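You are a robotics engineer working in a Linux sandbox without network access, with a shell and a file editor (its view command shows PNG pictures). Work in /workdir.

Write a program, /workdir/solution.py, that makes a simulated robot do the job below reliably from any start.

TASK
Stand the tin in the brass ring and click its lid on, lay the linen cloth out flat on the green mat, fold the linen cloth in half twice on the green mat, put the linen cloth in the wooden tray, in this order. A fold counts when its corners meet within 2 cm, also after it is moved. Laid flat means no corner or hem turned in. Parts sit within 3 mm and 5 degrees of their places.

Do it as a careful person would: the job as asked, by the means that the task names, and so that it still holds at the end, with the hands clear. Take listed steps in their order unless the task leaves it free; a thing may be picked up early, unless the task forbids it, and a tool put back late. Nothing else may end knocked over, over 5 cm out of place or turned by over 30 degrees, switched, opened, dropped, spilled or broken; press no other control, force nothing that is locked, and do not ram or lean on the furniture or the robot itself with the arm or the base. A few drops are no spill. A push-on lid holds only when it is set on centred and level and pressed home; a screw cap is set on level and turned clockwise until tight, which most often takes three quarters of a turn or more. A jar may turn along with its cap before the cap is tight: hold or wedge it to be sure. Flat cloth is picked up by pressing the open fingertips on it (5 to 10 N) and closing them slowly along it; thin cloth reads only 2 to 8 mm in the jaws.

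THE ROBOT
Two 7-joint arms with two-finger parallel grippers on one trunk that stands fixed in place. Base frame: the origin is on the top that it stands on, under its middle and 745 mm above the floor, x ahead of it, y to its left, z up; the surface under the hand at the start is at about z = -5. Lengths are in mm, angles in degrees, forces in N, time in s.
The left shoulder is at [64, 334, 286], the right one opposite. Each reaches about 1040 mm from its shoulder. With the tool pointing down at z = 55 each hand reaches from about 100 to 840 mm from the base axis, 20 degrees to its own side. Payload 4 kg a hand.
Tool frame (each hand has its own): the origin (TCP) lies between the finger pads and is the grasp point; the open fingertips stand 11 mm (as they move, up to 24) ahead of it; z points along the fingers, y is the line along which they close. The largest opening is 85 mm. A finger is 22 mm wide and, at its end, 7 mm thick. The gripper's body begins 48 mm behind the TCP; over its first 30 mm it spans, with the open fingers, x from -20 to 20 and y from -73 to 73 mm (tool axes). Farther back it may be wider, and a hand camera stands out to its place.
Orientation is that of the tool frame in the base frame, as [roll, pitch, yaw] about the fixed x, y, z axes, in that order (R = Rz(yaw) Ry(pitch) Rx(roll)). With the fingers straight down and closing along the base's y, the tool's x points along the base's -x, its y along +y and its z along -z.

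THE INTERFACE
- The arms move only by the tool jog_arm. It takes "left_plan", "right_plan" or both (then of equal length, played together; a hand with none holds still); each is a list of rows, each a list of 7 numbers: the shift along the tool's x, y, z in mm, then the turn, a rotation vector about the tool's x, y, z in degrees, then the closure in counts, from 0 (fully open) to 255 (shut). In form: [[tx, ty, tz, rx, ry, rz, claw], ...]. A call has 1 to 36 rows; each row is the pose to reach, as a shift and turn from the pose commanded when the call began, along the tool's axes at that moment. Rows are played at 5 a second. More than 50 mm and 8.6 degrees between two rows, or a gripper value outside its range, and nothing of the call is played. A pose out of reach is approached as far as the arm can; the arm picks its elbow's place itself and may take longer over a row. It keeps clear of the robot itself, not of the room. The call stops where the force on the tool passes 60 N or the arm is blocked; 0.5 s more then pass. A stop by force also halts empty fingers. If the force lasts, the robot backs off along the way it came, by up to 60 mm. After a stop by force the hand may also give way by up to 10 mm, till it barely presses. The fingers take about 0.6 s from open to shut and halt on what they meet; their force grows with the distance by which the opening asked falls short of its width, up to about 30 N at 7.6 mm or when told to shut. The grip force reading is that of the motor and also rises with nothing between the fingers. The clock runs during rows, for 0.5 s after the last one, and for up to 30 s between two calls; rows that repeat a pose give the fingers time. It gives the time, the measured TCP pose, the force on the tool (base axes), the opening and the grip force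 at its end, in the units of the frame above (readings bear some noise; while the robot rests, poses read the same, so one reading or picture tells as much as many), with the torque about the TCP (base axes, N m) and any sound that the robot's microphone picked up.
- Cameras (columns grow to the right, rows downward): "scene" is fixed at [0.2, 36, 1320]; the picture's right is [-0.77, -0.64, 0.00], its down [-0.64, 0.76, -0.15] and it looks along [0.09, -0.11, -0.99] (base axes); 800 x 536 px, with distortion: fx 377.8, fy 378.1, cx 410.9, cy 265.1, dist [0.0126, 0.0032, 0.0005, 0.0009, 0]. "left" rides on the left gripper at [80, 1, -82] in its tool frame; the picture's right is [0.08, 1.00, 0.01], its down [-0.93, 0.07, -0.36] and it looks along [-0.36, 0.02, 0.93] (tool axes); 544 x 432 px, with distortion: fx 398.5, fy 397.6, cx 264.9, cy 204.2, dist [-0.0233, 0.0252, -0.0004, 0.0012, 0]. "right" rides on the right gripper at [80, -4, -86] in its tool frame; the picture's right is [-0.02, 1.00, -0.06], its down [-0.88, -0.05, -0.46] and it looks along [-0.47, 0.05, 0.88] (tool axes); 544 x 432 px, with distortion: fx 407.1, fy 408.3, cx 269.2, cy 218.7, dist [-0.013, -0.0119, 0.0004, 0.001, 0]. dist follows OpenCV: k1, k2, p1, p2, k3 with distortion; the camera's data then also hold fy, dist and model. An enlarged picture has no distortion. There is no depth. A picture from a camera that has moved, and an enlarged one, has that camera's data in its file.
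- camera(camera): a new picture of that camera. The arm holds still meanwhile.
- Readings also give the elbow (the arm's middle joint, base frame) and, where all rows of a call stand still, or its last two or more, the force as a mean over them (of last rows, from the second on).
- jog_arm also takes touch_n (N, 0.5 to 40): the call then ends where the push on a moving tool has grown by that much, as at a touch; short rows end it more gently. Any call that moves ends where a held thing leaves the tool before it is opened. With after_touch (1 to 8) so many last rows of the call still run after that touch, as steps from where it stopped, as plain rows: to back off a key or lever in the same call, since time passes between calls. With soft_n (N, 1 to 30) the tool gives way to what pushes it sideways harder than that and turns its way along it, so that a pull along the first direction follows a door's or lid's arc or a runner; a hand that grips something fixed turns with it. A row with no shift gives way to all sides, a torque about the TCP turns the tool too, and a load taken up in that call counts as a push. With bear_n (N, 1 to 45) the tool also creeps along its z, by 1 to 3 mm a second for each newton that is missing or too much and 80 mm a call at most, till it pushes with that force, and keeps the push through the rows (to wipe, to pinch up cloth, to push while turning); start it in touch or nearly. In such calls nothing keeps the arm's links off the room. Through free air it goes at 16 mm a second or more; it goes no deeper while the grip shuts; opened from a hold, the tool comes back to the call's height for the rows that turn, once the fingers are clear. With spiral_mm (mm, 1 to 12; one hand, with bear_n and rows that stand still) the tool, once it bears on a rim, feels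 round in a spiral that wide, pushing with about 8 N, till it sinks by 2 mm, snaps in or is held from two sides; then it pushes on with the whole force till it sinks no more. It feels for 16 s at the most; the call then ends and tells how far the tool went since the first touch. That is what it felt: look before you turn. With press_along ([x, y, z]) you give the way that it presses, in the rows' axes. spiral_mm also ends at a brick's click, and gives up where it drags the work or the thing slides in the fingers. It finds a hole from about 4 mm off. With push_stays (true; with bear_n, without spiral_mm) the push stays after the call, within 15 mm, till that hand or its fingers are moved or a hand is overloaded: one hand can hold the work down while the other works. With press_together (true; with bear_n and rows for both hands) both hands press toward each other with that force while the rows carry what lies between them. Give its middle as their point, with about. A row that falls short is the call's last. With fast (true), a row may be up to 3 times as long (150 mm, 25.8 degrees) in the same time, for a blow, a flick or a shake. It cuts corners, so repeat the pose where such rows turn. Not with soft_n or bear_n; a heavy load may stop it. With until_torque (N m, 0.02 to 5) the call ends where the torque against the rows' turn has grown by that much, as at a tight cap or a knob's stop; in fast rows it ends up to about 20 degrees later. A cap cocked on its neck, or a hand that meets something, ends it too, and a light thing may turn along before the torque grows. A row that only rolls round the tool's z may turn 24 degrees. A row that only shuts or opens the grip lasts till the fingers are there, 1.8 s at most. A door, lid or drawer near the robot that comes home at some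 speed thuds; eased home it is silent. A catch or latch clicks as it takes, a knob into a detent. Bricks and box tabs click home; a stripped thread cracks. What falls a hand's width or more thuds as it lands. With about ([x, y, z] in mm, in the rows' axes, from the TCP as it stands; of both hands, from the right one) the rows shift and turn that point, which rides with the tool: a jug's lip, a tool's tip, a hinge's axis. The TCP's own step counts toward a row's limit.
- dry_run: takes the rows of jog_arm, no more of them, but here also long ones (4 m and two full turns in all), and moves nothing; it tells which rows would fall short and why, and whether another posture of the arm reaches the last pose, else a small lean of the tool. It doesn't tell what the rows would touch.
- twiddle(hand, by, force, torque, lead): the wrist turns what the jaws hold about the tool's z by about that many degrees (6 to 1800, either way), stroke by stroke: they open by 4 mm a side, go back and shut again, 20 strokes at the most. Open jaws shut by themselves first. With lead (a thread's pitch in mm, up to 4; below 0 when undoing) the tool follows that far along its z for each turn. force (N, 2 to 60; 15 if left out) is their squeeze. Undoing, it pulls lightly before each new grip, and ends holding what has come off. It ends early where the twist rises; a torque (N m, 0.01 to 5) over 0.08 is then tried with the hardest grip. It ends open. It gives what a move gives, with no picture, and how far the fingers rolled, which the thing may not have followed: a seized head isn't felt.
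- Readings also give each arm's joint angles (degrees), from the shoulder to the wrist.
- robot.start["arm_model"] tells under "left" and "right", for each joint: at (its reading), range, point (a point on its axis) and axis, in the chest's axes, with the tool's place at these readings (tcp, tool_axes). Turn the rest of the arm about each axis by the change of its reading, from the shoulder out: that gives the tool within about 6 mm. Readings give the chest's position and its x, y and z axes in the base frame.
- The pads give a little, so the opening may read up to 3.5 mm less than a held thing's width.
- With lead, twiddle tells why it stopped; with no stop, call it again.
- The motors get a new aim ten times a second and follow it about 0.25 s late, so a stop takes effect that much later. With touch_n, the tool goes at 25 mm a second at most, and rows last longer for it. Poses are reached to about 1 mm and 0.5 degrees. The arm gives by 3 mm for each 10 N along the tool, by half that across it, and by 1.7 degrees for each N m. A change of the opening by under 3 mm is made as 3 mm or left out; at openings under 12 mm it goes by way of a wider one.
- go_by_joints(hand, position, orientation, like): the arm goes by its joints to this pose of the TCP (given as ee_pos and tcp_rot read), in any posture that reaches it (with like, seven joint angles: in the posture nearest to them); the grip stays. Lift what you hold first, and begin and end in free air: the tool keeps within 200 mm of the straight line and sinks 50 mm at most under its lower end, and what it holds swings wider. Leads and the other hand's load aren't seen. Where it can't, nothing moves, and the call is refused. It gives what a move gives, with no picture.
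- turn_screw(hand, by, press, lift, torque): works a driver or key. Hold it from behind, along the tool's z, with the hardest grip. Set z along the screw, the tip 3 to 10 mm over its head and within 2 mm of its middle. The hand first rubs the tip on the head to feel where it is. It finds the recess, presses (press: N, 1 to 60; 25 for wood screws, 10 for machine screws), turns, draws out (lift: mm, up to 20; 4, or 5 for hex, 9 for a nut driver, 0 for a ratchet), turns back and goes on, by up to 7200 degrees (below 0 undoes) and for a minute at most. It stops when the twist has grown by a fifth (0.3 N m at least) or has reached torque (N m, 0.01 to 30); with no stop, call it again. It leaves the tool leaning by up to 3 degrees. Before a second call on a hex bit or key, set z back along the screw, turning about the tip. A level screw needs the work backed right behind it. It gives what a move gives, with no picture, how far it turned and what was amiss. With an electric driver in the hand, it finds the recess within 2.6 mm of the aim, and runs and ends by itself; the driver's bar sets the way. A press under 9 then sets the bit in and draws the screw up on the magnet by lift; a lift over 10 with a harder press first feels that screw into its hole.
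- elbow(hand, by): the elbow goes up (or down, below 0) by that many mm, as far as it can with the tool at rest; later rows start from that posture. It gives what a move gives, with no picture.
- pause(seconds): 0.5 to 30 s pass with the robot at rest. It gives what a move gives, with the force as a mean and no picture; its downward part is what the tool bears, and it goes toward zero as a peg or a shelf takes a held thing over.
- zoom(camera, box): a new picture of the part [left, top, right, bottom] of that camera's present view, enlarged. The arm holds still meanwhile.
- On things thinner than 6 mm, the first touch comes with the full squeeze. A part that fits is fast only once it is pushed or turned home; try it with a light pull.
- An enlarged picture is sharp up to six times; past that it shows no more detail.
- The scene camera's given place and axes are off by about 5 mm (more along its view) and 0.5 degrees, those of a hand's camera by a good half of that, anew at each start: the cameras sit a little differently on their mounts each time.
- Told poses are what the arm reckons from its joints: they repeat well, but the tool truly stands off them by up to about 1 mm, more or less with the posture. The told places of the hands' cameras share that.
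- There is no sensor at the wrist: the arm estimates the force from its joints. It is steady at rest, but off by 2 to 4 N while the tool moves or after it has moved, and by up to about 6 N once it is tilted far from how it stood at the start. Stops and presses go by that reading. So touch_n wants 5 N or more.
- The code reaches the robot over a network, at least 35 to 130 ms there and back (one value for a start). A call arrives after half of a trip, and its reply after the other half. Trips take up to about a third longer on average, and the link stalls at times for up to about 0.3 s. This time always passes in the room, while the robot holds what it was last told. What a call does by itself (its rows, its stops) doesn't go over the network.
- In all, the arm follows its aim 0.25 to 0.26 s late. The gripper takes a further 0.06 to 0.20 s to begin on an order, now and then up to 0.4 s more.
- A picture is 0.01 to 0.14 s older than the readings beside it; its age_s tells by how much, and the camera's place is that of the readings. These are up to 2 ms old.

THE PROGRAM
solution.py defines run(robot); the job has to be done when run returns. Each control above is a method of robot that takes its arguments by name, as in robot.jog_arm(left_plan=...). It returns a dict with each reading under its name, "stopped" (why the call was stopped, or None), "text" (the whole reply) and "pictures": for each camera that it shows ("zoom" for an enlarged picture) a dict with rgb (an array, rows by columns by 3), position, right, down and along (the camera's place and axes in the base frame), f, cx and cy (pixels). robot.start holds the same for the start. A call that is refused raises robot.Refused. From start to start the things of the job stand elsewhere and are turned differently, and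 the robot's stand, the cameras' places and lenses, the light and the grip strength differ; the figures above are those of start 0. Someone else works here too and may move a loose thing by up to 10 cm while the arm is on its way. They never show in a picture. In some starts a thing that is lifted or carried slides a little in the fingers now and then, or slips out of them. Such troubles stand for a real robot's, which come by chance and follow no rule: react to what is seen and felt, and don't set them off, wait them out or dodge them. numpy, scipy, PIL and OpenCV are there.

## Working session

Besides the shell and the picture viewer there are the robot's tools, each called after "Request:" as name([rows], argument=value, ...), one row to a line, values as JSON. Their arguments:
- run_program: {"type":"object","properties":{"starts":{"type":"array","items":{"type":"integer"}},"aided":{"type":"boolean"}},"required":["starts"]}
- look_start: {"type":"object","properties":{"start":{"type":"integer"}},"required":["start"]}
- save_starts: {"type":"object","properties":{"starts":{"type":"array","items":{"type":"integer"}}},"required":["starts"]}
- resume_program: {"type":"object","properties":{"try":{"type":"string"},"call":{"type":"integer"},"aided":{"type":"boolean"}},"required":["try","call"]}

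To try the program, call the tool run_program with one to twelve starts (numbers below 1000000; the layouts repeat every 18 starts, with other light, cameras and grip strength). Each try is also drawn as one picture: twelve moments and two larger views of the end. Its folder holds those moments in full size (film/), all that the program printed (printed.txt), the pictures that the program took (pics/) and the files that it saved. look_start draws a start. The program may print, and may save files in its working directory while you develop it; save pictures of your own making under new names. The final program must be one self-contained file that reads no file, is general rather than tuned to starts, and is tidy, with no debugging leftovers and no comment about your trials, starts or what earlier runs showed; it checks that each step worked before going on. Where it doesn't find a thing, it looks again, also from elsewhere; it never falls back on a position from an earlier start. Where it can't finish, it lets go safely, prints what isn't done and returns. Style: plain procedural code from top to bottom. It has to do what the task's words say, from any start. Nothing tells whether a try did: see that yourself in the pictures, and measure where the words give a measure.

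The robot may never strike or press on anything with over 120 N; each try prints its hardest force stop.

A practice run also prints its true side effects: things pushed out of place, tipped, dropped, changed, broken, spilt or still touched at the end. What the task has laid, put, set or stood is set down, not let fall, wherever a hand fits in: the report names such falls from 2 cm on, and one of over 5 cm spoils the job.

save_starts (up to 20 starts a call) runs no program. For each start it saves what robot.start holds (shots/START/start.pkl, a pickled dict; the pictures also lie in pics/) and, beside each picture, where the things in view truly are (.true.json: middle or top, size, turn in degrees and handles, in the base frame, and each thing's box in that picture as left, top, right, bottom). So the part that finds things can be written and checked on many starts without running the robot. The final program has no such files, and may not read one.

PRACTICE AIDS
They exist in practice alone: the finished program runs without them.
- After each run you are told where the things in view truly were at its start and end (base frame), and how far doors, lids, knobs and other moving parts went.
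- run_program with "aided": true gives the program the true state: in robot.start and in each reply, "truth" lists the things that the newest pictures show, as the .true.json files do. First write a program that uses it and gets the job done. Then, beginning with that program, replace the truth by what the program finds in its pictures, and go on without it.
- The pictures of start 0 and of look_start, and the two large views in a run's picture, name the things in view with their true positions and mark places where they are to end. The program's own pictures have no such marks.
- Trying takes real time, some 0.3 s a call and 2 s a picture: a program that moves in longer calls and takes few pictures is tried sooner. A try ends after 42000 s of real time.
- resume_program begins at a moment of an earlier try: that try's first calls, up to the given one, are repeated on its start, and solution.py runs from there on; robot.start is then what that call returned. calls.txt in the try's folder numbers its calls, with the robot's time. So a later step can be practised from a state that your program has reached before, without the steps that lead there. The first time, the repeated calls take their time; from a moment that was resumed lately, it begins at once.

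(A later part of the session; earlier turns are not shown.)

```bash
cd /workdir; cat src/a_core.py; cat src/y_run.py; cat src/z_dev.py; cat dev/b.sh; cat dev/guard.py; ls dev
```

```text
"""Stand the tin in the ring and click its lid on, spread the cloth, fold it twice and lay it in the tray.

A pose is an array [x, y, z, yaw, lean x, lean y, claw] in the base frame. The lean is the way and the
angle by which the fingers point off the vertical; the jaws close across the direction of the yaw.
On the table, `u` runs along the mat away from the tray and `v` across it toward its free front edge.
"""
import cv2
import numpy as np
from scipy import ndimage
from scipy.optimize import least_squares
from scipy.spatial.transform import Rotation

HANDS = ('left', 'right')
FOOT = {'left': np.array([60., 330.]), 'right': np.array([60., -330.])}
SHOULDER_Z, UPPER_ARM, FOREARM, WRIST_TO_TCP = 286., 421., 314.5, 309.5

S = {}  # what is known at present about the robot and the table


class GiveUp(Exception):
    """A step could not be brought to its end."""


class Mishap(Exception):
    """The cloth slipped or came to lie badly, so that the work on it has to begin again."""


# ---------------------------------------------------------------- geometry

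def length(v):
    return float(np.linalg.norm(v))


def unit(v):
    return np.asarray(v, float) / (length(v) + 1e-12)


def heading(v):
    return float(np.degrees(np.arctan2(v[1], v[0])))


def way(angle):
    return np.stack([np.cos(np.radians(angle)), np.sin(np.radians(angle))], -1)


def wrap(angle, period=360.):
    return (angle + period / 2) % period - period / 2


def cross(a, b):
    return a[..., 0] * b[..., 1] - a[..., 1] * b[..., 0]


def lifted(xy, z):
    xy = np.asarray(xy, float)
    return np.concatenate([xy, np.full(xy.shape[:-1] + (1,), z)], -1)


def spot(along, out):
    """The point that lies `along` the mat and `out` beyond its front edge."""
    return S['u'] * along + S['v'] * (S['front'] + out)


def tool_axes(q):
    turn = Rotation.from_rotvec([q[5], -q[4], 0], degrees=True) * Rotation.from_euler('z', q[3], degrees=True)
    return turn.as_matrix() @ np.diag([-1., 1., -1.])


def yaw_and_lean(axes):
    z = axes[:, 2]
    lean = unit(z[:2]) * np.degrees(np.arctan2(length(z[:2]), -z[2]))
    upright = Rotation.from_rotvec([lean[1], -lean[0], 0], degrees=True).as_matrix().T @ axes
    return heading(-upright[:, 0]), lean


def claw(opening):
    return float(np.clip((85 - opening) * 3, 0, 255))


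def tip_ahead(opening):
    """How far the fingertips stand ahead of the TCP."""
    return float(np.interp(opening, [0, 20, 35, 50, 70, 85], [23.9, 23.7, 22.6, 20.6, 16.3, 11]))


def tip_pose(xy, height, yaw, opening, lean=(0, 0)):
    """The pose with the fingertips round xy and their lowest edge at this height over the mat."""
    q = np.array([0, 0, 0, yaw, *lean, claw(opening)], float)
    axes = tool_axes(q)
    z = S['z0'] + height + 11 * abs(axes[2, 0]) + (opening / 2 + 7) * abs(axes[2, 1])
    q[:3] = lifted(xy, z) - axes[:, 2] * tip_ahead(opening)
    return q


def tip_place(q):
    return (q[:3] + tool_axes(q)[:, 2] * tip_ahead(85 - q[6] / 3))[:2]


def wrist(q):
    return q[:3] - WRIST_TO_TCP * tool_axes(q)[:, 2]


def middle_yaw(hand, xy):
    """The yaw at which the last joint is in the middle of its range."""
    return heading(np.asarray(xy[:2]) - FOOT[hand]) + 180


def posture(hand, q):
    """The joint angles for a pose with the elbow straight up, or None if it is out of reach."""
    w = wrist(q) - lifted(FOOT[hand], SHOULDER_Z)
    a, b, d = UPPER_ARM, FOREARM, length(w)
    if not a - b < d < a + b:
        return None
    elbow = 180 - np.degrees(np.arccos((a * a + b * b - d * d) / (2 * a * b)))
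    shoulder = np.degrees(np.arctan2(length(w[:2]), w[2]) - np.arccos((a * a + d * d - b * b) / (2 * a * d)))
    forearm = Rotation.from_euler('ZY', [heading(w), shoulder + elbow], degrees=True)
    rest = forearm.inv() * Rotation.from_matrix(tool_axes(q) @ np.diag([-1, -1, 1]))
    j5, j6, j7 = rest.as_euler('ZYZ', degrees=True)
    side = -1 if hand == 'left' else 1
    return np.array([side * heading(w), shoulder, 0, elbow, -side * j5, j6, -side * j7])


def in_reach(hand, q):
    j = posture(hand, q)
    return (j is not None and j[1] > -20 and 18 < j[3] < 142 and 8 < j[5] < 113 and abs(j[4]) < 150
            and abs(j[6]) < 168 and abs(q[3] - middle_yaw(hand, wrist(q))) < 185)


# ---------------------------------------------------------------- moving the arms

def pose(hand):
    """The measured pose, with the yaw unwound by the last joint and the claw as last ordered."""
    reply = S['reply']
    place = np.array(reply[hand + '_ee_pos'], float)
    axes = Rotation.from_euler('xyz', reply[hand + '_tcp_rot'], degrees=True).as_matrix()
    yaw, lean = yaw_and_lean(axes)
    joints = reply[hand + '_joint angles']
    wound = (joints[6] + wrap(joints[4]) * np.cos(np.radians(joints[5]))) * (1 if hand == 'left' else -1)
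    guess = middle_yaw(hand, place - WRIST_TO_TCP * axes[:, 2]) - wound
    return np.array([*place, guess + wrap(yaw - guess), *lean, S['claw'][hand]])


def opening(hand):
    return S['reply'][hand + '_width']


def changed(q, xy=None, height=None, rise=0, opening=None):
    """A copy of a pose, or of a hand's present pose, with some of its parts changed."""
    q = pose(q) if isinstance(q, str) else q.copy()
    if xy is not None:
        q[:2] = xy
    if height is not None:
        q[2] = S['z0'] + height
    if opening is not None:
        q[6] = claw(opening)
    q[2] += rise
    return q


def play(paths, **options):
    """Play a list of poses for one hand or both, a pose a row. Returns why it stopped early, or None."""
    count = max(map(len, paths.values()))
    begin = {hand: changed(hand, rise=-S['pressed'][hand]) for hand in paths}
    for first in range(0, count, 36):
        plans = {}
        for hand, path in paths.items():
            part = [path[min(k, len(path) - 1)] for k in range(first, min(count, first + 36))]
            back = tool_axes(begin[hand]).T
            plans[hand + '_plan'] = [
                np.r_[back @ (q - begin[hand])[:3],
                      Rotation.from_matrix(back @ tool_axes(q)).as_rotvec(degrees=True),
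                      np.clip(q[6], 0, 255)].tolist() for q in part]
            begin[hand] = part[-1]
            S['claw'][hand] = part[-1][6]
        S['reply'] = S['robot'].jog_arm(**plans, **options)
        log_reply()
        stopped = S['reply']['stopped']
        S['heard'] += str(S['reply'].get('heard', ''))
        for hand in paths:
            short = pose(hand)[2] - begin[hand][2]
            S['pressed'][hand] = short if .4 < short < 15 and not stopped and 'bear_n' not in options else 0
        if stopped:
            return stopped
    return None


def in_step(targets, step, turn):
    """Rows through the way points, such that the hands pass their way points together."""
    now = {hand: changed(hand, rise=-S['pressed'][hand]) for hand in targets[0]}
    paths = {hand: [] for hand in now}
    for target in targets:
        shifts = {hand: target[hand] - now[hand] for hand in now}
        rows = max(max(length(d[:3]) / step, (abs(d[3]) + length(d[4:6])) / turn) for d in shifts.values())
        rows = int(rows) + 1
        for hand in now:
            paths[hand] += [now[hand] + shifts[hand] * (k + 1) / rows for k in range(rows)]
        now = target
    return paths


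def move(hand, *points, step=35, **options):
    return play(in_step([{hand: q} for q in points], step, 7), **options)


def carry(targets, step=30):
    """Move through way points ({hand: pose} each) with rounded corners and gentle starts and stops."""
    paths = in_step(targets, step, 7)
    for hand, path in paths.items():
        padded = np.array([changed(hand, rise=-S['pressed'][hand])] * 4 + path + [path[-1]] * 4)
        paths[hand] = [padded[k:k + 5].mean(0) for k in range(len(padded) - 4)]
    if play(paths):
        raise Mishap('a move with the cloth was stopped')


def rise(hand, height=140):
    for _ in range(2):
        if pose(hand)[2] < S['z0'] + height - 15:
            move(hand, changed(hand, height=height))


def jump(hand, q):
    """Take an empty hand through free air to a pose, in the arm's standard posture."""
    joints = posture(hand, q)
    if joints is None:
        raise GiveUp('a pose is out of the %s arm\'s reach' % hand)
    if abs(joints[4]) > 100:
        joints[4:] = wrap(joints[4] + 180), -joints[5], wrap(joints[6] + 180)
    rise(hand)
    angles = Rotation.from_matrix(tool_axes(q)).as_euler('xyz', degrees=True)
    try:
        S['reply'] = S['robot'].go_by_joints(hand=hand, position=q[:3].tolist(), orientation=angles.tolist(),
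                                             like=joints.tolist())
        log_reply()
    except S['robot'].Refused:
        log('   refused', hand, q.round(), sys.exc_info()[1])
        move(hand, q)
    if abs(S['claw'][hand] - q[6]) > 1:
        play({hand: [np.r_[pose(hand)[:6], q[6]]]})


def touch_down(hand, q, beyond=8, force=5):
    """Go down onto the pose, and a little beyond it, until something is felt."""
    return move(hand, changed(q, rise=-beyond), step=2, touch_n=force) is not None


def park(hand):
    xy = np.array([450., 400.]) if hand == 'left' else FOOT[hand] + way(heading(-S['u']) + 25) * 470
    middle = middle_yaw(hand, xy)
    if length(pose(hand)[:2] - xy) > 30:
        jump(hand, np.array([*xy, 230, np.clip(pose(hand)[3], middle - 90, middle + 90), 0, 0, 0]))


def wake_up(robot):
    S.update({'robot': robot, 'reply': robot.start, 'z0': 0., 'mount error': np.zeros(6), 'heard': '',
              'claw': {hand: claw(robot.start[hand + '_width']) for hand in HANDS},
              'pressed': {hand: 0 for hand in HANDS},
              'dice': np.random.default_rng(0), 'fetches': 0, 'crumpled': []})
    q = pose('right')
    S['mount'] = reframed(robot.start['pictures']['right'], -tool_axes(q).T @ q[:3], tool_axes(q).T)


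def run(robot):
    robot = Counted(robot)  # dev
    wake_up(robot)
    survey_mat()
    calibrate_camera()
    survey_tray('ring')
    survey_edges()
    stand_tin_in_ring()
    click_lid_on()
    survey_tray('lid on the tin')
    S['work'] = max((corners_of(*S['tray']) @ S['u']).max() + 195, FOOT['right'] @ S['u'] - 50)
    log('WORK', S['work'])
    feel_table_edge()
    fold_and_put_away()
import sys, pickle, time, os
_log = open('log.txt', 'a') if not os.environ.get('OFFLINE') else sys.stdout
_t0 = time.time()
def log(*a):
    if not os.environ.get('QUIET'): print(*[np.round(x, 1).tolist() if isinstance(x, np.ndarray) else round(float(x), 2) if isinstance(x, (float, np.floating)) else x for x in a], file=_log, flush=True)
def log_reply():
    r = S['reply']
    extra = {k: v for k, v in r.items() if not k.startswith(('left_', 'right_', 'chest')) and k not in ('text', 'clock', 'truth', 'pictures') and v and 'joints allow' not in k and not k.startswith('stopped in')}
    if extra and not (len(extra) == 1 and 'as much as was asked' in str(extra)): log('   !', r['clock'], str(extra)[:260])
def log_hand(tag, *hands):
    r = S['reply']
    for h in hands or HANDS:
        log(tag, h[0], 't', r['clock'], 'rt %.0f' % (time.time() - _t0), 'call', S['robot'].calls, pose(h), 'F', r[h + '_ft_force'], 'w', r[h + '_width'], r[h + '_grip_force'], 'J', np.round(r[h + '_joint angles']).astype(int).tolist())
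def log_shot(shot, reply):
    S['n'] = S.get('n', 0) + 1
    S['truth'] = reply.get('truth', [])
    state = {k: v for k, v in S.items() if k not in ('robot', 'mount', 'reply')}
    state['mount'] = {k: v for k, v in S['mount'].items() if k != 'rgb'}; state['reply'] = {k: v for k, v in S['reply'].items() if k != 'pictures'}
    pickle.dump(dict(pic=shot, tag=S.get('tag', ''), S=state, call=S['robot'].calls, last=dict(truth=S['truth'])), open('snap%02d.pkl' % S['n'], 'wb'))
    log('  snap', S['n'], S.get('tag', ''), 'call', S['robot'].calls, 't', S['reply']['clock'])
def log_tag(t): S['tag'] = t
def truth(name, key='centre'):
    for t in S.get('truth', []):
        if t['name'] == name and key in t: return t
def log_truth(*names):
    for n in names:
        t = truth(n)
        if t: log('    TRUE', n, {k: v for k, v in t.items() if k not in ('name', 'box', 'corners')})
class Counted:
    def __init__(self, robot): self.robot = robot; self.calls = 0; self.start = robot.start; self.Refused = robot.Refused
    def __getattr__(self, name):
        def call(**kw):
            self.calls += 1
            return getattr(self.robot, name)(**kw)
        return call
def resume(robot, path):
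    S.update(pickle.load(open(path, 'rb'))['S']); S['robot'] = Counted(robot); S['n'] = 0
    r = S['reply'] = robot.start if 'left_width' in robot.start else S['robot'].pause(seconds=.5)
    S['claw'] = {h: (255 if r[h + '_width'] < 10 else claw(r[h + '_width'] - 12) if r[h + '_grip_force'] > 10 else claw(round(r[h + '_width']))) for h in HANDS}
    S['pressed'] = {h: 0 for h in HANDS}
def uv(p): return [round(float(np.dot(p[:2], S['u']) - S['work'])), round(float(np.dot(p[:2], S['v']) - S['front']))] + [round(z - S['z0']) for z in p[2:]]
def log_cloth(cloth):
    t = truth('linen cloth')
    if t: log('CLOTH', t['lies_open'], 'top', round(t['top_z'] - S['z0']), [uv(p) for p in t['own_corners']])
    if cloth is not None:
        c, wavy, blunt = four_sides(cloth)
        log('   seen', side_lengths(c).round(), 'wavy %.1f blunt %.1f' % (wavy, blunt), 'hidden', cloth['hidden'].sum(), [uv(p) for p in c])
def log_peek(cam):
    if cam == "scene": return log_zoom(tip_place(pose("left")), 200, 150)
    S['truth'] = S['robot'].camera(camera=cam).get('truth', []); log_cloth(None)
def fake_state(robot, st):
    import json
    T = sum([json.load(open(f'/workdir/shots/{st}/pics/000_{c}.true.json'))['things'] for c in ('scene', 'left', 'right')], [])
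    class R: start = pickle.load(open(f'/workdir/shots/{st}/start.pkl', 'rb'))
    wake_up(R); S['robot'] = Counted(robot); r = S['reply'] = S['robot'].pause(seconds=.5)
    S['claw'] = {h: claw(round(r[h + '_width'])) for h in HANDS}
    m = [t for t in T if t['name'] == 'green mat'][0]; t = T[0]; b = [t for t in T if t['name'] == 'wooden tray' and 'top' in t][0]
    u, v = way(m['yaw']), way(m['yaw'] - 90); c = np.array(m['top'][:2])
    S.update({'u': u, 'v': v, 'front': c @ v + 340, 'back': c @ v - 340, 'end': c @ u - 480, 'far end': c @ u + 480, 'z0': m['top'][2], 'tray': (np.array(t['centre'][:2]), t['yaw'], np.array(t['size'][:2])), 'bay': (np.array(b['top'][:2]), b['yaw'], np.array(b['size']))})
    S['work'] = max((corners_of(*S['tray']) @ S['u']).max() + 195, FOOT['right'] @ S['u'] - 50)
def log_zoom(c, rad=230, z=0):
    if 'scene' not in S: S['scene'] = {k: v for k, v in S['robot'].camera(camera='scene')['pictures']['scene'].items() if k != 'rgb'}
    px = project(S['scene'], circle(c, rad, z)); lo = np.maximum(px.min(0), 0); hi = np.minimum(px.max(0), [800, 536])
    S['truth'] = S['robot'].zoom(camera='scene', box=[int(lo[0]), int(lo[1]), int(hi[0]), int(hi[1])]).get('truth', []); log_cloth(None)
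def log_gap(square):
    t = truth('linen cloth')
    if not t: return None
    P = np.array(t['own_corners']); D = np.linalg.norm(P[:, None] - P, axis=-1)
    return round(D.max()) if square or t['lies_open'] < .35 else round(np.sort(D, 1)[:, 1].max())
#!/bin/sh
# usage: b.sh xN state args
cd /workdir; (cat src/*.py; echo "STATE='/workdir/runs/$2.pkl'; ARGS=($3,)"; cat dev/$1.py dev/guard.py) > solution.py
_run = run
def run(robot):
    import traceback
    try: _run(robot)
    except Exception: log('CRASH', traceback.format_exc()[-900:])
    log_hand('END')
aid.py
b.sh
base.py
cl.py
cl2.py
cl_view.py
e1.py
e10.py
e11.py
e12.py
e13.py
e14.py
e15.py
e16.py
e2.py
e3.py
e4.py
e5.py
e6.py
e7.py
e8.py
e9.py
ed.py
geo.py
geo2.py
geo3.py
guard.py
lib.py
mont.py
multi.py
raw.py
sh2.py
show.py
snaps.py
sum.sh
t1.py
t10.py
t11.py
t2.py
t3.py
t4.py
t5.py
t6.py
t7.py
t8.py
t9.py
vis.py
x1.py
x10.py
x11.py
x12.py
x13.py
x14.py
x15.py
x16.py
x17.py
x18.py
x2.py
x3.py
x4.py
x5.py
x6.py
x7.py
x8.py
x9.py
```

```bash
cd /workdir; cat src/e_cloth.py
```

```text
# ---------------------------------------------------------------- handling the cloth

PINCH = 42  # the opening from which the fingertips gather a ridge of cloth
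HELD = .5  # the jaws read more than this with cloth in them
SIDE = {'left': 1, 'right': -1}
HAND_BALLS = np.array([[0, 0, -60, 48], [0, 35, -60, 32], [0, -35, -60, 32], [85, 0, -90, 32],
                       [55, 0, -160, 50], [0, 0, -250, 50]], float)


def hand_balls(q):
    return q[:3] + HAND_BALLS[:, :3] @ tool_axes(q).T


def usable(hand, q):
    """Whether the arm reaches the pose with its hand clear of the trunk and of both arms' feet."""
    posts = np.array([[15, 0], FOOT['left'], FOOT['right']])
    gaps = np.linalg.norm(hand_balls(q)[:, None, :2] - posts, axis=-1) - HAND_BALLS[:, 3:]
    return gaps.min() > 58 and in_reach(hand, q)


def arms_apart(left, right):
    arms = [np.linspace(FOOT[hand], wrist(q)[:2], 25) for hand, q in zip(HANDS, (left, right))]
    gaps = np.linalg.norm(hand_balls(left)[:, None] - hand_balls(right), axis=-1) - HAND_BALLS[:, 3:] - HAND_BALLS[:, 3]
    return np.linalg.norm(arms[0][:, None] - arms[1], axis=-1).min() > 135 and gaps.min() > 25


def hold_pose(hand, xy, height, yaw, opening=0, lean=(0, 0)):
    """Like tip_pose, leaning toward the arm's foot or away from it as far as the reach asks."""
    outward = unit(xy - FOOT[hand])
    for slant in sorted(range(-25, 41), key=abs):
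        q = tip_pose(xy, height, yaw, opening, lean + outward * slant)
        joints = posture(hand, q)
        if joints is not None and 24 < joints[3] < 140 and joints[5] < 111:
            break
    return q


def pinch_poses(hand, xy, yaw, opening=PINCH):
    """The usable poses with both open fingertips on the mat, for this yaw and for the opposite one."""
    poses = []
    for angle in yaw + 180 * np.arange(-3, 4):
        if abs(angle - middle_yaw(hand, xy)) < 180:
            toward = way(angle) * np.sign(way(angle) @ (FOOT[hand] - xy)) * (1 if length(xy - FOOT[hand]) < 450 else -1)
            leaning = (tip_pose(xy, 0, angle, opening, toward * slant) for slant in range(0, 25, 3))
            poses.append(next((q for q in leaning if usable(hand, q) and in_reach(hand, changed(q, height=135))), None))
    return [q for q in poses if q is not None]


def pair(middle, axis, span, height, turns=(0, 0), lean=0):
    """Both hands shut, span apart along the axis, the left one at its head and leaning out by `lean`."""
    return {hand: hold_pose(hand, middle + SIDE[hand] * way(axis) * span / 2, height, axis + turn,
                            lean=-way(axis) * lean * (hand == 'left')) for hand, turn in zip(HANDS, turns)}


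def set_down(goals):
    """Bring the fingertips down until they touch."""
    for hand in sorted(goals, reverse=True):
        jump(hand, changed(goals[hand], height=135))
    play(in_step([{hand: changed(q, rise=up) for hand, q in goals.items()} for up in (40, 20, 8)], 25, 7))
    for hand, q in goals.items():
        touch_down(hand, q)


def gathering(hand, press=2.4):
    """Rows that press the open fingertips on the cloth and shut them along it."""
    wide = 85 - S['claw'][hand] / 3
    return [changed(hand, rise=tip_ahead(w) - tip_ahead(wide) - press, opening=w)
            for w in (wide, *np.linspace(wide, 13, 5), 0, 0)]


def pinch(goals):
    set_down(goals)
    log_hand('down', *goals)
    rows = {hand: gathering(hand) for hand in goals}
    play(rows)
    log_hand('pinch', *goals)
    if min(map(opening, goals)) < HELD:
        play({hand: rows[hand][::-1] for hand in goals})
        raise Mishap('the fingers got no cloth')


def check_held(hands=HANDS):
    if min(map(opening, hands)) < HELD:
        raise Mishap('the cloth slipped out of a hand')


def let_go(axis, gap=18):
    """Open both hands a little and draw them off the ends of the ridge that they held."""
    play({hand: [changed(hand, opening=gap)] * 2 for hand in HANDS})
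    apart = {hand: changed(hand, pose(hand)[:2] + SIDE[hand] * way(axis) * 28, rise=16) for hand in HANDS}
    play(in_step([apart, {hand: changed(q, height=135) for hand, q in apart.items()}], 18, 7))


def lift_off(hands=HANDS):
    play({hand: [changed(hand, rise=up) for up in (0, 3, 20, 50, 80, 110)] for hand in hands})


def drag_out(hand):
    """Hang the cloth from one hand and lay it down at full length at the place of work."""
    q = pose(hand)
    low, high = (150, 290) if hand == 'right' else (20, 220)
    yaw = np.clip(q[3], low, high)
    path = [(tip_place(q), max(q[2] - S['z0'], 50), q[3]), (spot(S['work'] - 40, -190), max(q[2], 150), yaw)]
    path += [(spot(S['work'] + along, out), height, yaw) for along, out, height in
             ((60, -160, 460), (290, -130, 460), (220, -135, 400), (-90, -160, 60), (-135, -160, 16))]
    carry([{hand: hold_pose(hand, *point)} for point in path], 38)
    play({hand: [changed(hand, opening=50)] * 2})
    S['crumpled'] = []


def put_down():
    """After a mishap, lay down on the mat what is still held."""
    for _ in range(3):
        holding = [hand for hand in HANDS if S['claw'][hand] > 240 and opening(hand) > HELD]
        log_hand('put down')
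        for hand in HANDS:
            if hand not in holding[-1:] and S['claw'][hand] > 200:
                play({hand: [changed(hand, rise=3, opening=40)] * 2})
        for hand in HANDS:
            if holding and hand != holding[-1]:
                park(hand)
        try:
            if holding:
                drag_out(holding[-1])
            return
        except Mishap:
            continue


def tray_room(xy):
    """How far a point lies outside the tray."""
    return -cv2.pointPolygonTest(np.float32(corners_of(*S['tray'])), tuple(map(float, xy)), True)


def fetch_cloth():
    """Find the cloth by its stripes, take it by the end that is nearest to the place of work and draw it there."""
    park('left')
    log_tag('heap')
    for place in (spot(S['end'], -380), spot(S['work'], -200), S['bay'][0], spot(S['end'] - 200, -380)):
        points = find_stripes(look_at(place, 500, -30), place)
        if points is not None and length(points.mean(0) - place) > 110:
            points = find_stripes(look_at(points.mean(0), 500, -30), points.mean(0))
        if points is not None:
            break
    else:
        raise GiveUp('the cloth was not found')
    middle = points.mean(0)
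    goal = spot(S['work'] - 80, -100) + S['dice'].normal(size=2) * 60 * S['fetches']
    S['fetches'] += 1
    for xy in points[np.argsort(np.linalg.norm(points - goal, axis=1))][20::10]:
        xy = xy + unit(middle - xy) * 14
        poses = pinch_poses('right', xy, heading(middle - xy))
        if poses and abs(tray_room(xy)) > 45:
            log('fetch', xy, middle); log_truth('linen cloth')
            pinch({'right': min(poses, key=lambda q: abs(q[3] - 220))})
            return drag_out('right')
    raise GiveUp('the cloth lies out of reach')


def grips_at(cloth, hand, tip, axis):
    """Pinches near a tip with both fingertips on the cloth, as (cost, pose); best is a ridge along the axis."""
    near = cloth['grid'][covered(cloth, circle(tip['at'], 70, 0)[:, :2]) & cloth['mask']]
    near = near[np.argsort(np.linalg.norm(near - tip['at'], axis=1))]
    prints = np.array([[x, y] for x in (-12, 12) for y in (-PINCH / 2 - 11, 0, PINCH / 2 + 11)])
    grips = []
    for turn in (0, 30, -30, 60, -60, 90):
        yaw = axis + turn
        fits = cloth['mask'][cells(cloth, near[:, None] + prints @ way(np.array([yaw, yaw + 90])))].all(1)
        xy = near[fits.argmax()]
        if fits.any() and min(tray_room(xy + way(yaw + 90) * y) for y in (-34, 0, 34)) > 17:
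            grips += [(abs(turn) / 250 + length(xy - tip['at']) / 150 + length(q[4:6]) / 100, q)
                      for q in pinch_poses(hand, xy, yaw)]
    return grips


def hem_likeness(cloth, a, b):
    """How far the outline between two tips runs straight, and along the stripes or across them (0 to 1)."""
    edge, count = cloth['edge'], len(cloth['edge'])
    run, first = min(((q['index'] - p['index']) % count, p['index']) for p, q in ((a, b), (b, a)))
    straight = np.clip((length(a['at'] - b['at']) / run - .8) / .15, 0, 1)
    return cloth['with the weave'][(first + np.arange(run)) % count].mean() * straight


def can_spread(goals, turn):
    """Whether the wrists can turn far enough for the whole way over the front edge and back."""
    return all(abs(q[3] + turn - middle_yaw(hand, spot(S['work'] + SIDE[hand] * 155, out))) < 160
               for hand, q in goals.items() for out in (70, -310))


def choose_pair(cloth, whim):
    """Pinches at the two tips that most likely are the ends of one hem: (poses, whether it looks like a whole hem)."""
    def trust(tip):
        return (.25 + .75 * tip['corner']) * (.1 if any(length(xy - tip['at']) < 75 for xy in S['crumpled']) else 1)

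    pairs = []
    for a in cloth['tips']:
        for b in cloth['tips']:
            apart = length(a['at'] - b['at'])
            if apart > 190:
                hem = hem_likeness(cloth, a, b)
                whole = hem > .5 and 295 < apart < 365 and cloth['mask'].sum() > 55000
                score = (min(apart, 325) / 300 * (.5 + 1.5 * hem) + .9 * (trust(a) + trust(b))
                         - hem * max(apart - 360, 0) / 60 + S['dice'].normal() * whim)
                if whole:
                    score += .5 * leads_inward(a['at'], b['at'], cloth['middle']) + min(apart - 295, 28) / 30
                pairs.append((score, whole, a, b))
    best = (-9, None, False)
    for score, whole, a, b in sorted(pairs, key=lambda entry: -entry[0]):
        axis = heading(a['at'] - b['at'])
        turn = wrap(heading(S['u']) - axis)
        if score - .4 < best[0] or abs(turn) > 135:
            continue
        right_grips = grips_at(cloth, 'right', b, axis)
        for left_cost, left in grips_at(cloth, 'left', a, axis):
            for right_cost, right in right_grips:
                goals = {'left': left, 'right': right}
                twist = abs(left[3] + turn - 135) + abs(right[3] + turn - 190)
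                total = score - left_cost - right_cost - abs(turn) / 500 - twist / 3000
                if total > best[0] and can_spread(goals, turn) and arms_apart(left, right):
                    best = total, goals, whole and max(abs(wrap(q[3] - axis, 180)) for q in (left, right)) < 5
                    log_pair = (round(score, 2), round(total, 2), uv(a['at']), uv(b['at']), a['corner'], b['corner'], turn, wrap(left[3] - axis, 180), wrap(right[3] - axis, 180))
    if best[1]: log('pair', *log_pair)  # dev
    return best[1:]


def leads_inward(left, right, body):
    """Whether the cloth's body is in front of the hands once they stand side by side along the mat."""
    return cross(left - right, body - right) < 0


def shake_out(cloth):
    """Take the cloth by one tip and lay it down anew."""
    options = [(tip['corner'] + length(tip['at'] - cloth['middle']) / 200 - cost + S['dice'].normal() * .1, hand, q)
               for tip in cloth['tips'] for hand in HANDS
               for cost, q in grips_at(cloth, hand, tip, heading(tip['at'] - cloth['middle']))]
    if not options:
        return fetch_cloth()
    _, hand, q = max(options, key=lambda option: option[0])
    log('shake', hand, q)
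    if hand == 'left':
        park('right')
    pinch({hand: q})
    drag_out(hand)


def held_span():
    return length(tip_place(pose('left')) - tip_place(pose('right')))


def hang(goals):
    """Lift the cloth by two pinches and draw it gently taut between them. Returns their span and the hands' turns."""
    def pull():
        return (np.array(S['reply']['right_ft_force']) - S['reply']['left_ft_force'])[:2] @ S['u']

    pinch(goals)
    left, right = tip_place(goals['left']), tip_place(goals['right'])
    middle, span, square = (left + right) / 2, length(left - right) - 8, heading(S['u'])
    axis = square - wrap(square - heading(left - right))
    turns = [goals[hand][3] - axis for hand in HANDS]
    air = spot(S['work'], -140)
    carry([pair(middle, axis, span, 40, turns)]
          + [pair(middle + (air - middle) * t, axis + (square - axis) * t, span, 130 + 210 * min(1, 1.5 * t), turns)
             for t in np.linspace(0, 1, 7)], 40)
    pulls = [pull()]
    while span < 400 and pulls[-1] < np.median(pulls[-6:-1] or pulls) + 4:
        check_held()
        span += 8
        if play(in_step([pair(air, square, span, 340, turns)], 20, 7)):
            raise Mishap('the cloth was pulled out of a hand')
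        pulls.append(pull())
    check_held()
    log('pulls', np.array(pulls))
    return held_span() - 10, turns


def smooth_ridges():
    """Set the fingertips on the mat and open them toward the rear, which strokes the pinched ridges out."""
    rows = {}
    for hand in HANDS:
        touch_down(hand, changed(hand, rise=-8))
    for hand in HANDS:
        q = pose(hand)
        rows[hand] = [changed(q, q[:2] + w * (SIDE[hand] * S['u'] / 20 - S['v'] / 2), opening=w,
                              rise=tip_ahead(w) - tip_ahead(0) - 1.5) for w in (0, *np.linspace(13, PINCH + 3, 5))]
    play(rows)
    lift_off()


def lay_inward(span, turns, by_hem):
    """Let the cloth hang beyond the table's edge and draw it in over it, which wipes its trailing part flat."""
    square = heading(S['u'])
    along = max(S['work'], (corners_of(*S['tray']) @ S['u']).max() + span / 2 + 35)

    def at(out, height):
        return pair(spot(along, out), square, span, height, turns)

    last = next((out for out in range(-302, -150, 10) if all(usable(*entry) for entry in at(out, 8).items())), -150)
    rest, height = at(last, 8), 55 if by_hem or span > 330 else 110
    for hand, q in rest.items():
        for level in pinch_poses(hand, tip_place(q) - S['v'] * PINCH / 2, q[3]):
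            if by_hem and abs(level[3] - q[3]) < 1:
                rest[hand] = tip_pose(tip_place(q), 8, q[3], 0, level[4:6])
    carry([at(70, 330), at(70, height + 15), at(-100, height), at(last + 10, height), at(last - 2, 25), rest], 30)
    check_held()
    S['crumpled'] = [] if by_hem else [tip_place(q) for q in rest.values()]
    smooth_ridges() if by_hem else let_go(square, 36)


def lay_outward(span, turns):
    """Lay the cloth down toward the front and let go just past the table's edge, where the ridges fall out."""
    carry([pair(spot(S['work'], out), heading(S['u']), span, height, turns)
           for out, height in ((-305, 325), (-303, 300), (-235, 250), (-30, 45), (32, 14))], 26)
    S['crumpled'] = []
    let_go(heading(S['u']), 36)


def spread(cloth, goals, by_hem):
    """Hang the cloth from two points and lay it down. A held hem has to lead, or it would end folded back."""
    inward = leads_inward(tip_place(goals['left']), tip_place(goals['right']), cloth['middle'])
    span, turns = hang(goals)
    by_hem = by_hem and 275 < span < 330
    log('span', span, ('I' if inward else 'O') if by_hem else 'g')
    if by_hem and not inward:
        lay_outward(span, turns)
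    else:
        lay_inward(span, turns, by_hem)


def slide(places, shift, widen=0):
    """Press the shut fingertips on the cloth at these places ({hand: xy}) and shift it along the mat."""
    yaw = heading(S['u'])
    ends = {hand: hold_pose(hand, xy + shift + SIDE[hand] * S['u'] * widen, 0, yaw) for hand, xy in places.items()}
    begins = {hand: hold_pose(hand, xy, 115, yaw) for hand, xy in places.items()}
    leans = {hand: max(begins[hand][4:6], ends[hand][4:6], key=length) for hand in places}
    set_down({hand: tip_pose(xy, 0, yaw, 0, leans[hand]) for hand, xy in places.items()})
    play({hand: [changed(hand, rise=-1.5)] * 2 for hand in places})
    log_hand('pressing', *places)
    carry([{hand: changed(hand, pose(hand)[:2] + tip_place(ends[hand]) - xy, rise=-S['pressed'][hand])
            for hand, xy in places.items()}], 10)
    log_hand('slid', *places)
    lift_off(places)


def pull_back(cloth):
    """Slide a cloth that reaches over the front edge back onto the mat, by its rear corners if they are in order."""
    inner = cloth['grid'][grown(cloth['mask'], -17)]
    out = inner @ S['v'] - S['front']
    if not S['crumpled'] and cloth['mask'].sum() > 55000:
        left, right = [inner[np.argmax(inner @ (SIDE[hand] * S['u'] - S['v']))] for hand in HANDS]
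        shift = spot(S['work'], min(-334, out.min() - 10)) - (left + right) / 2
        if length(left - right) > 190 and out.min() + shift @ S['v'] > -365:
            log('pull back', uv(left), uv(right), shift @ S['v'])
            return slide({'left': left, 'right': right}, shift, 2)
    band = inner[out > out.max() - 25]
    left, right = band[np.argmax(band @ S['u'])], band[np.argmin(band @ S['u'])]
    log('pull in', uv(left), uv(right))
    slide({'left': left, 'right': right} if length(left - right) > 190 else {'right': band.mean(0)}, -110 * S['v'])


def flat_corners(cloth):
    """The corners of the cloth if it lies flat and wholly on the mat, else None."""
    corners, wavy, blunt = four_sides(cloth)
    sides = side_lengths(corners)
    skew = abs(length(corners[0] - corners[2]) - length(corners[1] - corners[3]))
    flat = wavy < 9 and blunt < 8 and sides.min() > 305 and np.ptp(sides) < 16 and skew < 20
    return corners if flat and cloth['hidden'].sum() < 15 else None


def lay_flat():
    for attempt in range(24):
        try:
            cloth = look_at_cloth(spot(S['work'], -200), 570)
            if cloth is None:
                fetch_cloth()
                continue
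            corners = flat_corners(cloth)
            if corners is not None:
                S['side'] = side_lengths(corners).mean()
                return corners
            in_front = cloth['edge'] @ S['v'] > S['front'] - 12
            if (cloth['hidden'] & ~in_front).mean() > .15 and cloth['mask'].sum() < 55000:
                fetch_cloth()
            elif (cloth['hidden'] & in_front).sum() >= 15:
                pull_back(cloth)
            else:
                goals, by_hem = choose_pair(cloth, .05 if attempt < 8 else .3)
                if goals and attempt % 14 < 13:
                    spread(cloth, goals, by_hem)
                else:
                    shake_out(cloth)
        except Mishap as mishap:
            log('MISHAP', mishap)
            put_down()
    raise GiveUp('the cloth would not lie flat')
```

```bash
cd /workdir; cat src/d_clothsee.py; cat dev/geo3.py dev/x18.py dev/lib.py dev/sum.sh
```

```text
# ---------------------------------------------------------------- seeing the cloth

def circle(middle, radius, z):
    return lifted(np.asarray(middle) + radius * way(np.arange(0, 360, 20)), z)


def open_mat(view):
    """The cells of a plan view in which nothing but the mat or the cloth can show."""
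    z0, picture = S['z0'], view['picture']
    free = covered(view, [spot(along, out) for along in (S['end'], S['far end']) for out in (0, S['back'] - S['front'])])
    tray = corners_of(*S['tray'])
    hiding = [[lifted(tray, z0), lifted(tray, z0 + TRAY_RIM + 2)],
              [circle([0, 0], 58, z0), circle([-60, 0], 58, z0), circle([10, 0], 62, z0 + 90), circle([-30, 0], 40, 350)]]
    hiding += [[circle(foot, 76, z0), circle(foot, 62, 330)] for foot in FOOT.values()]
    for body in hiding:
        free &= ~covered(view, shadow(picture, np.vstack(body), z0))
    return grown(free & view['seen'], -4)


def find_stripes(picture, middle):
    """Points on the cloth's blue stripes, wherever it lies, or None."""
    view = plan_view(picture, middle, 400, S['z0'] + 12)
    blue = blur(view['colour'][..., 2] - view['colour'][..., 0], 1)
    light = view['colour'][..., 2]
    thin = cv2.morphologyEx(blue, cv2.MORPH_TOPHAT, cv2.getStructuringElement(cv2.MORPH_ELLIPSE, (13, 13)))
    dark = cv2.morphologyEx(view['colour'][..., 0], cv2.MORPH_BLACKHAT, np.ones((13, 13)))
    stripes = grown(view['seen'], -8) & (thin > .04) & (dark > .04) & (light > np.median(light[view['seen']]) + .05)
    stripes &= cv2.morphologyEx(light, cv2.MORPH_BLACKHAT, np.ones((13, 13))) < 2 * thin
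    density = blur(stripes, 35)
    if density.max() < .02:
        return None
    labels = ndimage.label(grown(stripes & (blur(stripes, 5) > .12), 22))[0]
    return view['grid'][stripes & (labels == np.argmax(np.bincount(labels[stripes])[1:]) + 1)]


def find_cloth(picture, middle):
    """The cloth's shape where it lies on the open mat, or None."""
    view = plan_view(picture, middle, 400, S['z0'] + 2)
    free = open_mat(view)
    green = blur(view['colour'] @ GREEN, .6)
    top = np.percentile(green[free], 90)
    values, cut = np.clip(green[free], top - .45, top), top - .12
    for _ in range(8):
        if not (values < cut).any():
            return None
        cut = (np.median(values[values < cut]) + np.median(values[values >= cut])) / 2
    pale = grown(grown(free & (green < cut), -2), 2)
    core = largest(grown(pale, -7))
    if core.sum() < 3000:
        return None
    mask = ndimage.binary_fill_holes(largest(pale & grown(core, 30)))
    red = view['colour'][..., 0]
    if np.median(red[mask & ~grown(mask, -9)]) - np.median(red[free & grown(mask, 9) & ~mask]) < .2:
        return None
    edge = outline(view, mask)
    blue = blur(view['colour'][..., 2] - view['colour'][..., 0], 1.2)
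    slope = (cv2.Sobel(blue, cv2.CV_32F, 1, 0) + 1j * cv2.Sobel(blue, cv2.CV_32F, 0, 1)) * grown(mask, -4)
    cloth = dict(view, mask=mask, edge=edge, hidden=~grown(free, -3)[cells(view, edge)],
                 middle=view['grid'][mask].mean(0), stripes=-slope ** 2)
    stripes = (blur(cloth['stripes'].real, 10) + 1j * blur(cloth['stripes'].imag, 10))[cells(view, edge)]
    along = (np.roll(edge, -10, 0) - np.roll(edge, 10, 0)) @ [1, 1j]
    cloth['with the weave'] = np.exp(-(wrap(np.degrees(np.angle(along) - np.angle(stripes) / 2), 90) / 12) ** 2 / 2)
    cloth['tips'] = find_tips(cloth)
    return cloth


def find_cloth_in_bay(picture):
    """The cloth's outline against the wood of the tray's large bay, or None."""
    middle, angle, size = S['bay']
    view = plan_view(picture, middle, 170, S['z0'] + TRAY_FLOOR + 3)
    bay, blue = covered(view, corners_of(middle, angle, size + 4)) & view['seen'], view['colour'][..., 2]
    wood, linen = np.percentile(blue[bay], [12, 60])
    if linen - wood < .4:
        return None
    edge = outline(view, grown(grown(bay & (blue > .35 * wood + .65 * linen), -2), 2))
    return dict(view, edge=edge, hidden=~grown(bay, -2)[cells(view, edge)])


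def fit_line(points):
    """A line through points: its middle, its direction and the points' mean distance from it."""
    middle = points.mean(0)
    _, spread, axes = np.linalg.svd(points - middle, full_matrices=False)
    return middle, axes[0] * np.sign(axes[0] @ (points[-1] - points[0]) + 1e-9), spread[1] / np.sqrt(len(points))


def crossing(first, second):
    return first[0] + first[1] * cross(second[0] - first[0], second[1]) / (cross(first[1], second[1]) + 1e-9)


def find_tips(cloth):
    """The points of the outline, each with a measure of how much it looks like one of the cloth's own corners."""
    edge, count = cloth['edge'], len(cloth['edge'])

    def bend(near, far):
        before, after = np.roll(edge, near, 0) - np.roll(edge, far, 0), np.roll(edge, -far, 0) - np.roll(edge, -near, 0)
        return np.degrees(np.arctan2(cross(before, after), (before * after).sum(1)))

    tips = []
    for i in np.flatnonzero((bend(0, 9) == ndimage.maximum_filter1d(bend(0, 9), 25, mode='wrap')) & (bend(3, 16) > 35)):
        if cloth['hidden'][(i + np.arange(-8, 9)) % count].any():
            continue
        sides = [fit_line(edge[(i + sign * np.arange(4, 34)) % count]) for sign in (1, -1)]
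        angle = max((heading(sides[1][1]) - heading(sides[0][1]) + 60) % 360 - 60, 0)
        inner = edge[i] + way(heading(sides[0][1]) + angle / 2) * 12
        stripes = cloth['stripes'][covered(cloth, circle(inner, 30, 0)[:, :2])]
        order = abs(stripes.sum()) / (np.abs(stripes).sum() + 1e-9)
        skew = max(abs(wrap(heading(side[1]) - np.degrees(np.angle(stripes.sum())) / 2, 90)) for side in sides)
        blunt = length(crossing(*sides) - edge[i])
        faults = [(angle - 90) / 18, skew / 14, max(side[2] for side in sides) / 1.3, max(blunt - 2, 0) / 2.5, (1 - order) / .35]
        tips.append(dict(index=i, at=edge[i], corner=float(np.exp(-np.square(faults).sum() / 2))))
    return tips


def four_sides(cloth):
    """The quadrangle that fits the outline: its corners, and how far the outline strays from its sides and corners."""
    edge = cloth['edge']
    angle = cv2.minAreaRect(np.float32(edge))[2]
    ends = [np.argmax(edge @ way(angle + 45 + 90 * k)) for k in range(4)]
    runs = [edge[(a + np.arange(max((b - a) % len(edge), 20))) % len(edge)][6:-6] for a, b in zip(ends, np.roll(ends, -1))]
    lines = [fit_line(run) for run in runs]
    corners = np.array([crossing(lines[k - 1], lines[k]) for k in range(4)])
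    wavy = max(np.abs(cross(run - line[0], line[1])).max() for run, line in zip(runs, lines))
    blunt = max((corners[k] - edge[ends[k]]) @ way(angle + 45 + 90 * k) for k in range(4))
    return corners, wavy, blunt


def side_lengths(corners):
    return np.linalg.norm(np.roll(corners, -1, 0) - corners, axis=1)


def look_at_cloth(aim, height):
    """The cloth on the mat as seen from above, or None. If a part of it is out of view, look again."""
    park('left')
    log_tag('cloth')
    best = None
    for _ in range(3):
        cloth = find_cloth(look_at(aim, height), spot(S['work'], -175))
        if cloth is None:
            break
        if best is None or cloth['hidden'].sum() < best['hidden'].sum():
            best = cloth
        unseen = ~grown(cloth['seen'], -9)[cells(cloth, cloth['edge'])]
        if unseen.sum() < 8:
            break
        aim = aim + unit(cloth['edge'][unseen].mean(0) - aim) * 50
    log_cloth(best)
    return best


import os; os.environ['QUIET']='1'
import lib
from lib import *
# play the folds on a kinematic stand-in and report rows that are not usable
def setup(st):
    m=thing(st,'green mat','top'); t=thing(st,'wooden tray'); b=thing(st,'wooden tray','top')
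    u,v=way(m['yaw']),way(m['yaw']-90); c=np.array(m['top'][:2])
    S.update({'u': u, 'v': v, 'front': c @ v + 340, 'back': c @ v - 340, 'end': c @ u - 480, 'far end': c @ u + 480, 'z0': m['top'][2], 'tray': (np.array(t['centre'][:2]), t['yaw'], np.array(t['size'][:2])), 'bay': (np.array(b['top'][:2]), b['yaw'], np.array(b['size'])), 'side':335,'table edge':11.4,'pressed':{h:0 for h in HANDS},'claw':{h:0 for h in HANDS}})
    S['work'] = max((corners_of(*S['tray']) @ S['u']).max() + 195, FOOT['right'] @ S['u'] - 50)
P={}; bad={}; stage=['']; J=[]
def note(h,q):
    P[h]=q; S['claw'][h]=q[6]
    if h=='left' and stage[0]!='f1' and posture(h,q) is not None: J.append(posture(h,q))
    if not usable(h,q):
        j=posture(h,q); bad.setdefault((stage[0],h[0]),[]).append((uv(lifted(tip_place(q),q[2]-24)), None if j is None else ('post' if in_reach(h,q) else j[[3,4,5,6]].round().astype(int).tolist())))
def play(paths,**k):
    for h,p in paths.items():
        for q in p: note(h,q)
lib.play=play; lib.pose=lambda h:P[h].copy(); lib.opening=lambda h:2; lib.jump=note; lib.log_hand=lib.log_peek=lib.log_cloth=lib.park=lib.look_at=lib.look_at_cloth=lib.find_cloth=lambda *a,**k:None; lib.folded_ends=lambda *a,**k:None; lib.find_cloth_in_bay=lambda *a:{'hidden':np.zeros(3)}
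lib.look_at_cloth=lambda xy,h:xy; lib.folded_ends=lambda xy,square:xy
_t=lib.take_at_edge; sp=[]
def tk(f,o,s): r=_t(f,o,s); sp.append((list(r[1].values()),list(s.values()))); return r
lib.take_at_edge=tk
for st in range(18):
    setup(st); bad.clear(); sp.clear(); J.clear()
    stage[0]='f1'; fold_once(corners_of(spot(S['work'],-172),heading(S['u']),np.array([335,335])))
    a=S['work']-100; E=lambda o:np.array([spot(a+168,o),spot(a,o)])
    stage[0]='f2'; fold_again(E(-300),E(-4)); n=len(J)
    stage[0]='pu'; g=push_to_edge(E(-304),E(-134)); m=len(J); a=g@S['u']-84
    stage[0]='tr'; put_in_tray(E(-131),E(-4))
    print(st,'tilts,splays',sp,{k:(len(v),v[len(v)//2]) for k,v in bad.items()})
    if len(sys.argv)>1:
        for part in (J[:n],J[n:m],J[m:]): print('    ',[j[[3,4,5,6]].round().astype(int).tolist() for j in part[::max(len(part)//7,1)]])
def run(robot):
    resume(robot, STATE)
    c = four_sides(find_cloth(pickle.load(open(STATE, 'rb'))['pic'], spot(S['work'], -175)))[0]; S['side'] = side_lengths(c).mean()
    fold_flat(c)
import os,glob,json,sys
os.environ['OFFLINE']='1'
sys.path.insert(0,'/workdir/dev')
from mont import montage
for _f in sorted(glob.glob('/workdir/src/*.py')): exec(compile(open(_f).read(),_f,'exec'))
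def things(st):
    return sum([json.load(open(f'/workdir/shots/{st%18}/pics/000_{c}.true.json'))['things'] for c in('scene','left','right')],[])+[dict(name='green mat',top=[240,153,-4],size=[960,680],yaw=102)]
def thing(st,name,key='centre'): return [t for t in things(st) if t['name']==name and key in t][0]
def load(f):
    d=pickle.load(open(f,'rb')); S.update(d['S']); pic=d['pic']
    for k in ('position','right','down','along'): pic[k]=np.asarray(pic[k],float)
    if 'pose' not in pic and d.get('cam')=='right':
        S['reply']=d['last']; S['claw']={'left':0,'right':0}; pic['pose']=pose('right')
    d['start']=int(f.split('start')[1].split('/')[0]); d['label']=f.split('start')[1].replace('/snap',' ')[:-4]
    return d
def snaps(pat,tags=None):
    for f in sorted(glob.glob(f'/workdir/runs/{pat}/snap*.pkl')):
        d=load(f)
        if tags is None or d['tag'] in tags.split(','): yield d
def bgr(view): return np.uint8(np.clip(np.exp(view['colour'])-8,0,255))[...,::-1].copy()
for d in $(ls -d /workdir/runs/$1* | sort -t t -k4 -n); do echo -n "$(basename $d | sed 's/.*start//'): "; awk '/^CLOTH/{printf "%d ",$2*100+.5} /^span/{printf "(%d%s) ",$2,$3} /^MISHAP/{printf "[M:%s %s %s] ",$3,$4,$NF} /^pull back/{printf "PB "} /^pull in/{printf "PI "} /^fetch/{printf "F "} /^shake/{printf "SH "} /^FOLD/{printf "%s ",$1} /^NOTE/{$1="";printf "{%s } ",$0} /^TRAY/{printf "TRAY "} /^both layers l/{printf "w=%s ",$22} /out of reach/{printf "OOR "} /refused/{printf "REF "} /^seated/{printf "spiral "} /^moved/{printf "moved "} /left the tool/{printf "SLIP "} /^take/{printf "%s ",$2} /Error|GiveUp:|Mishap:/{printf "<<%s>> ",$0} /^END r/{printf "t=%d rt=%s",$4,$6}' $d/log.txt; echo; done
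```

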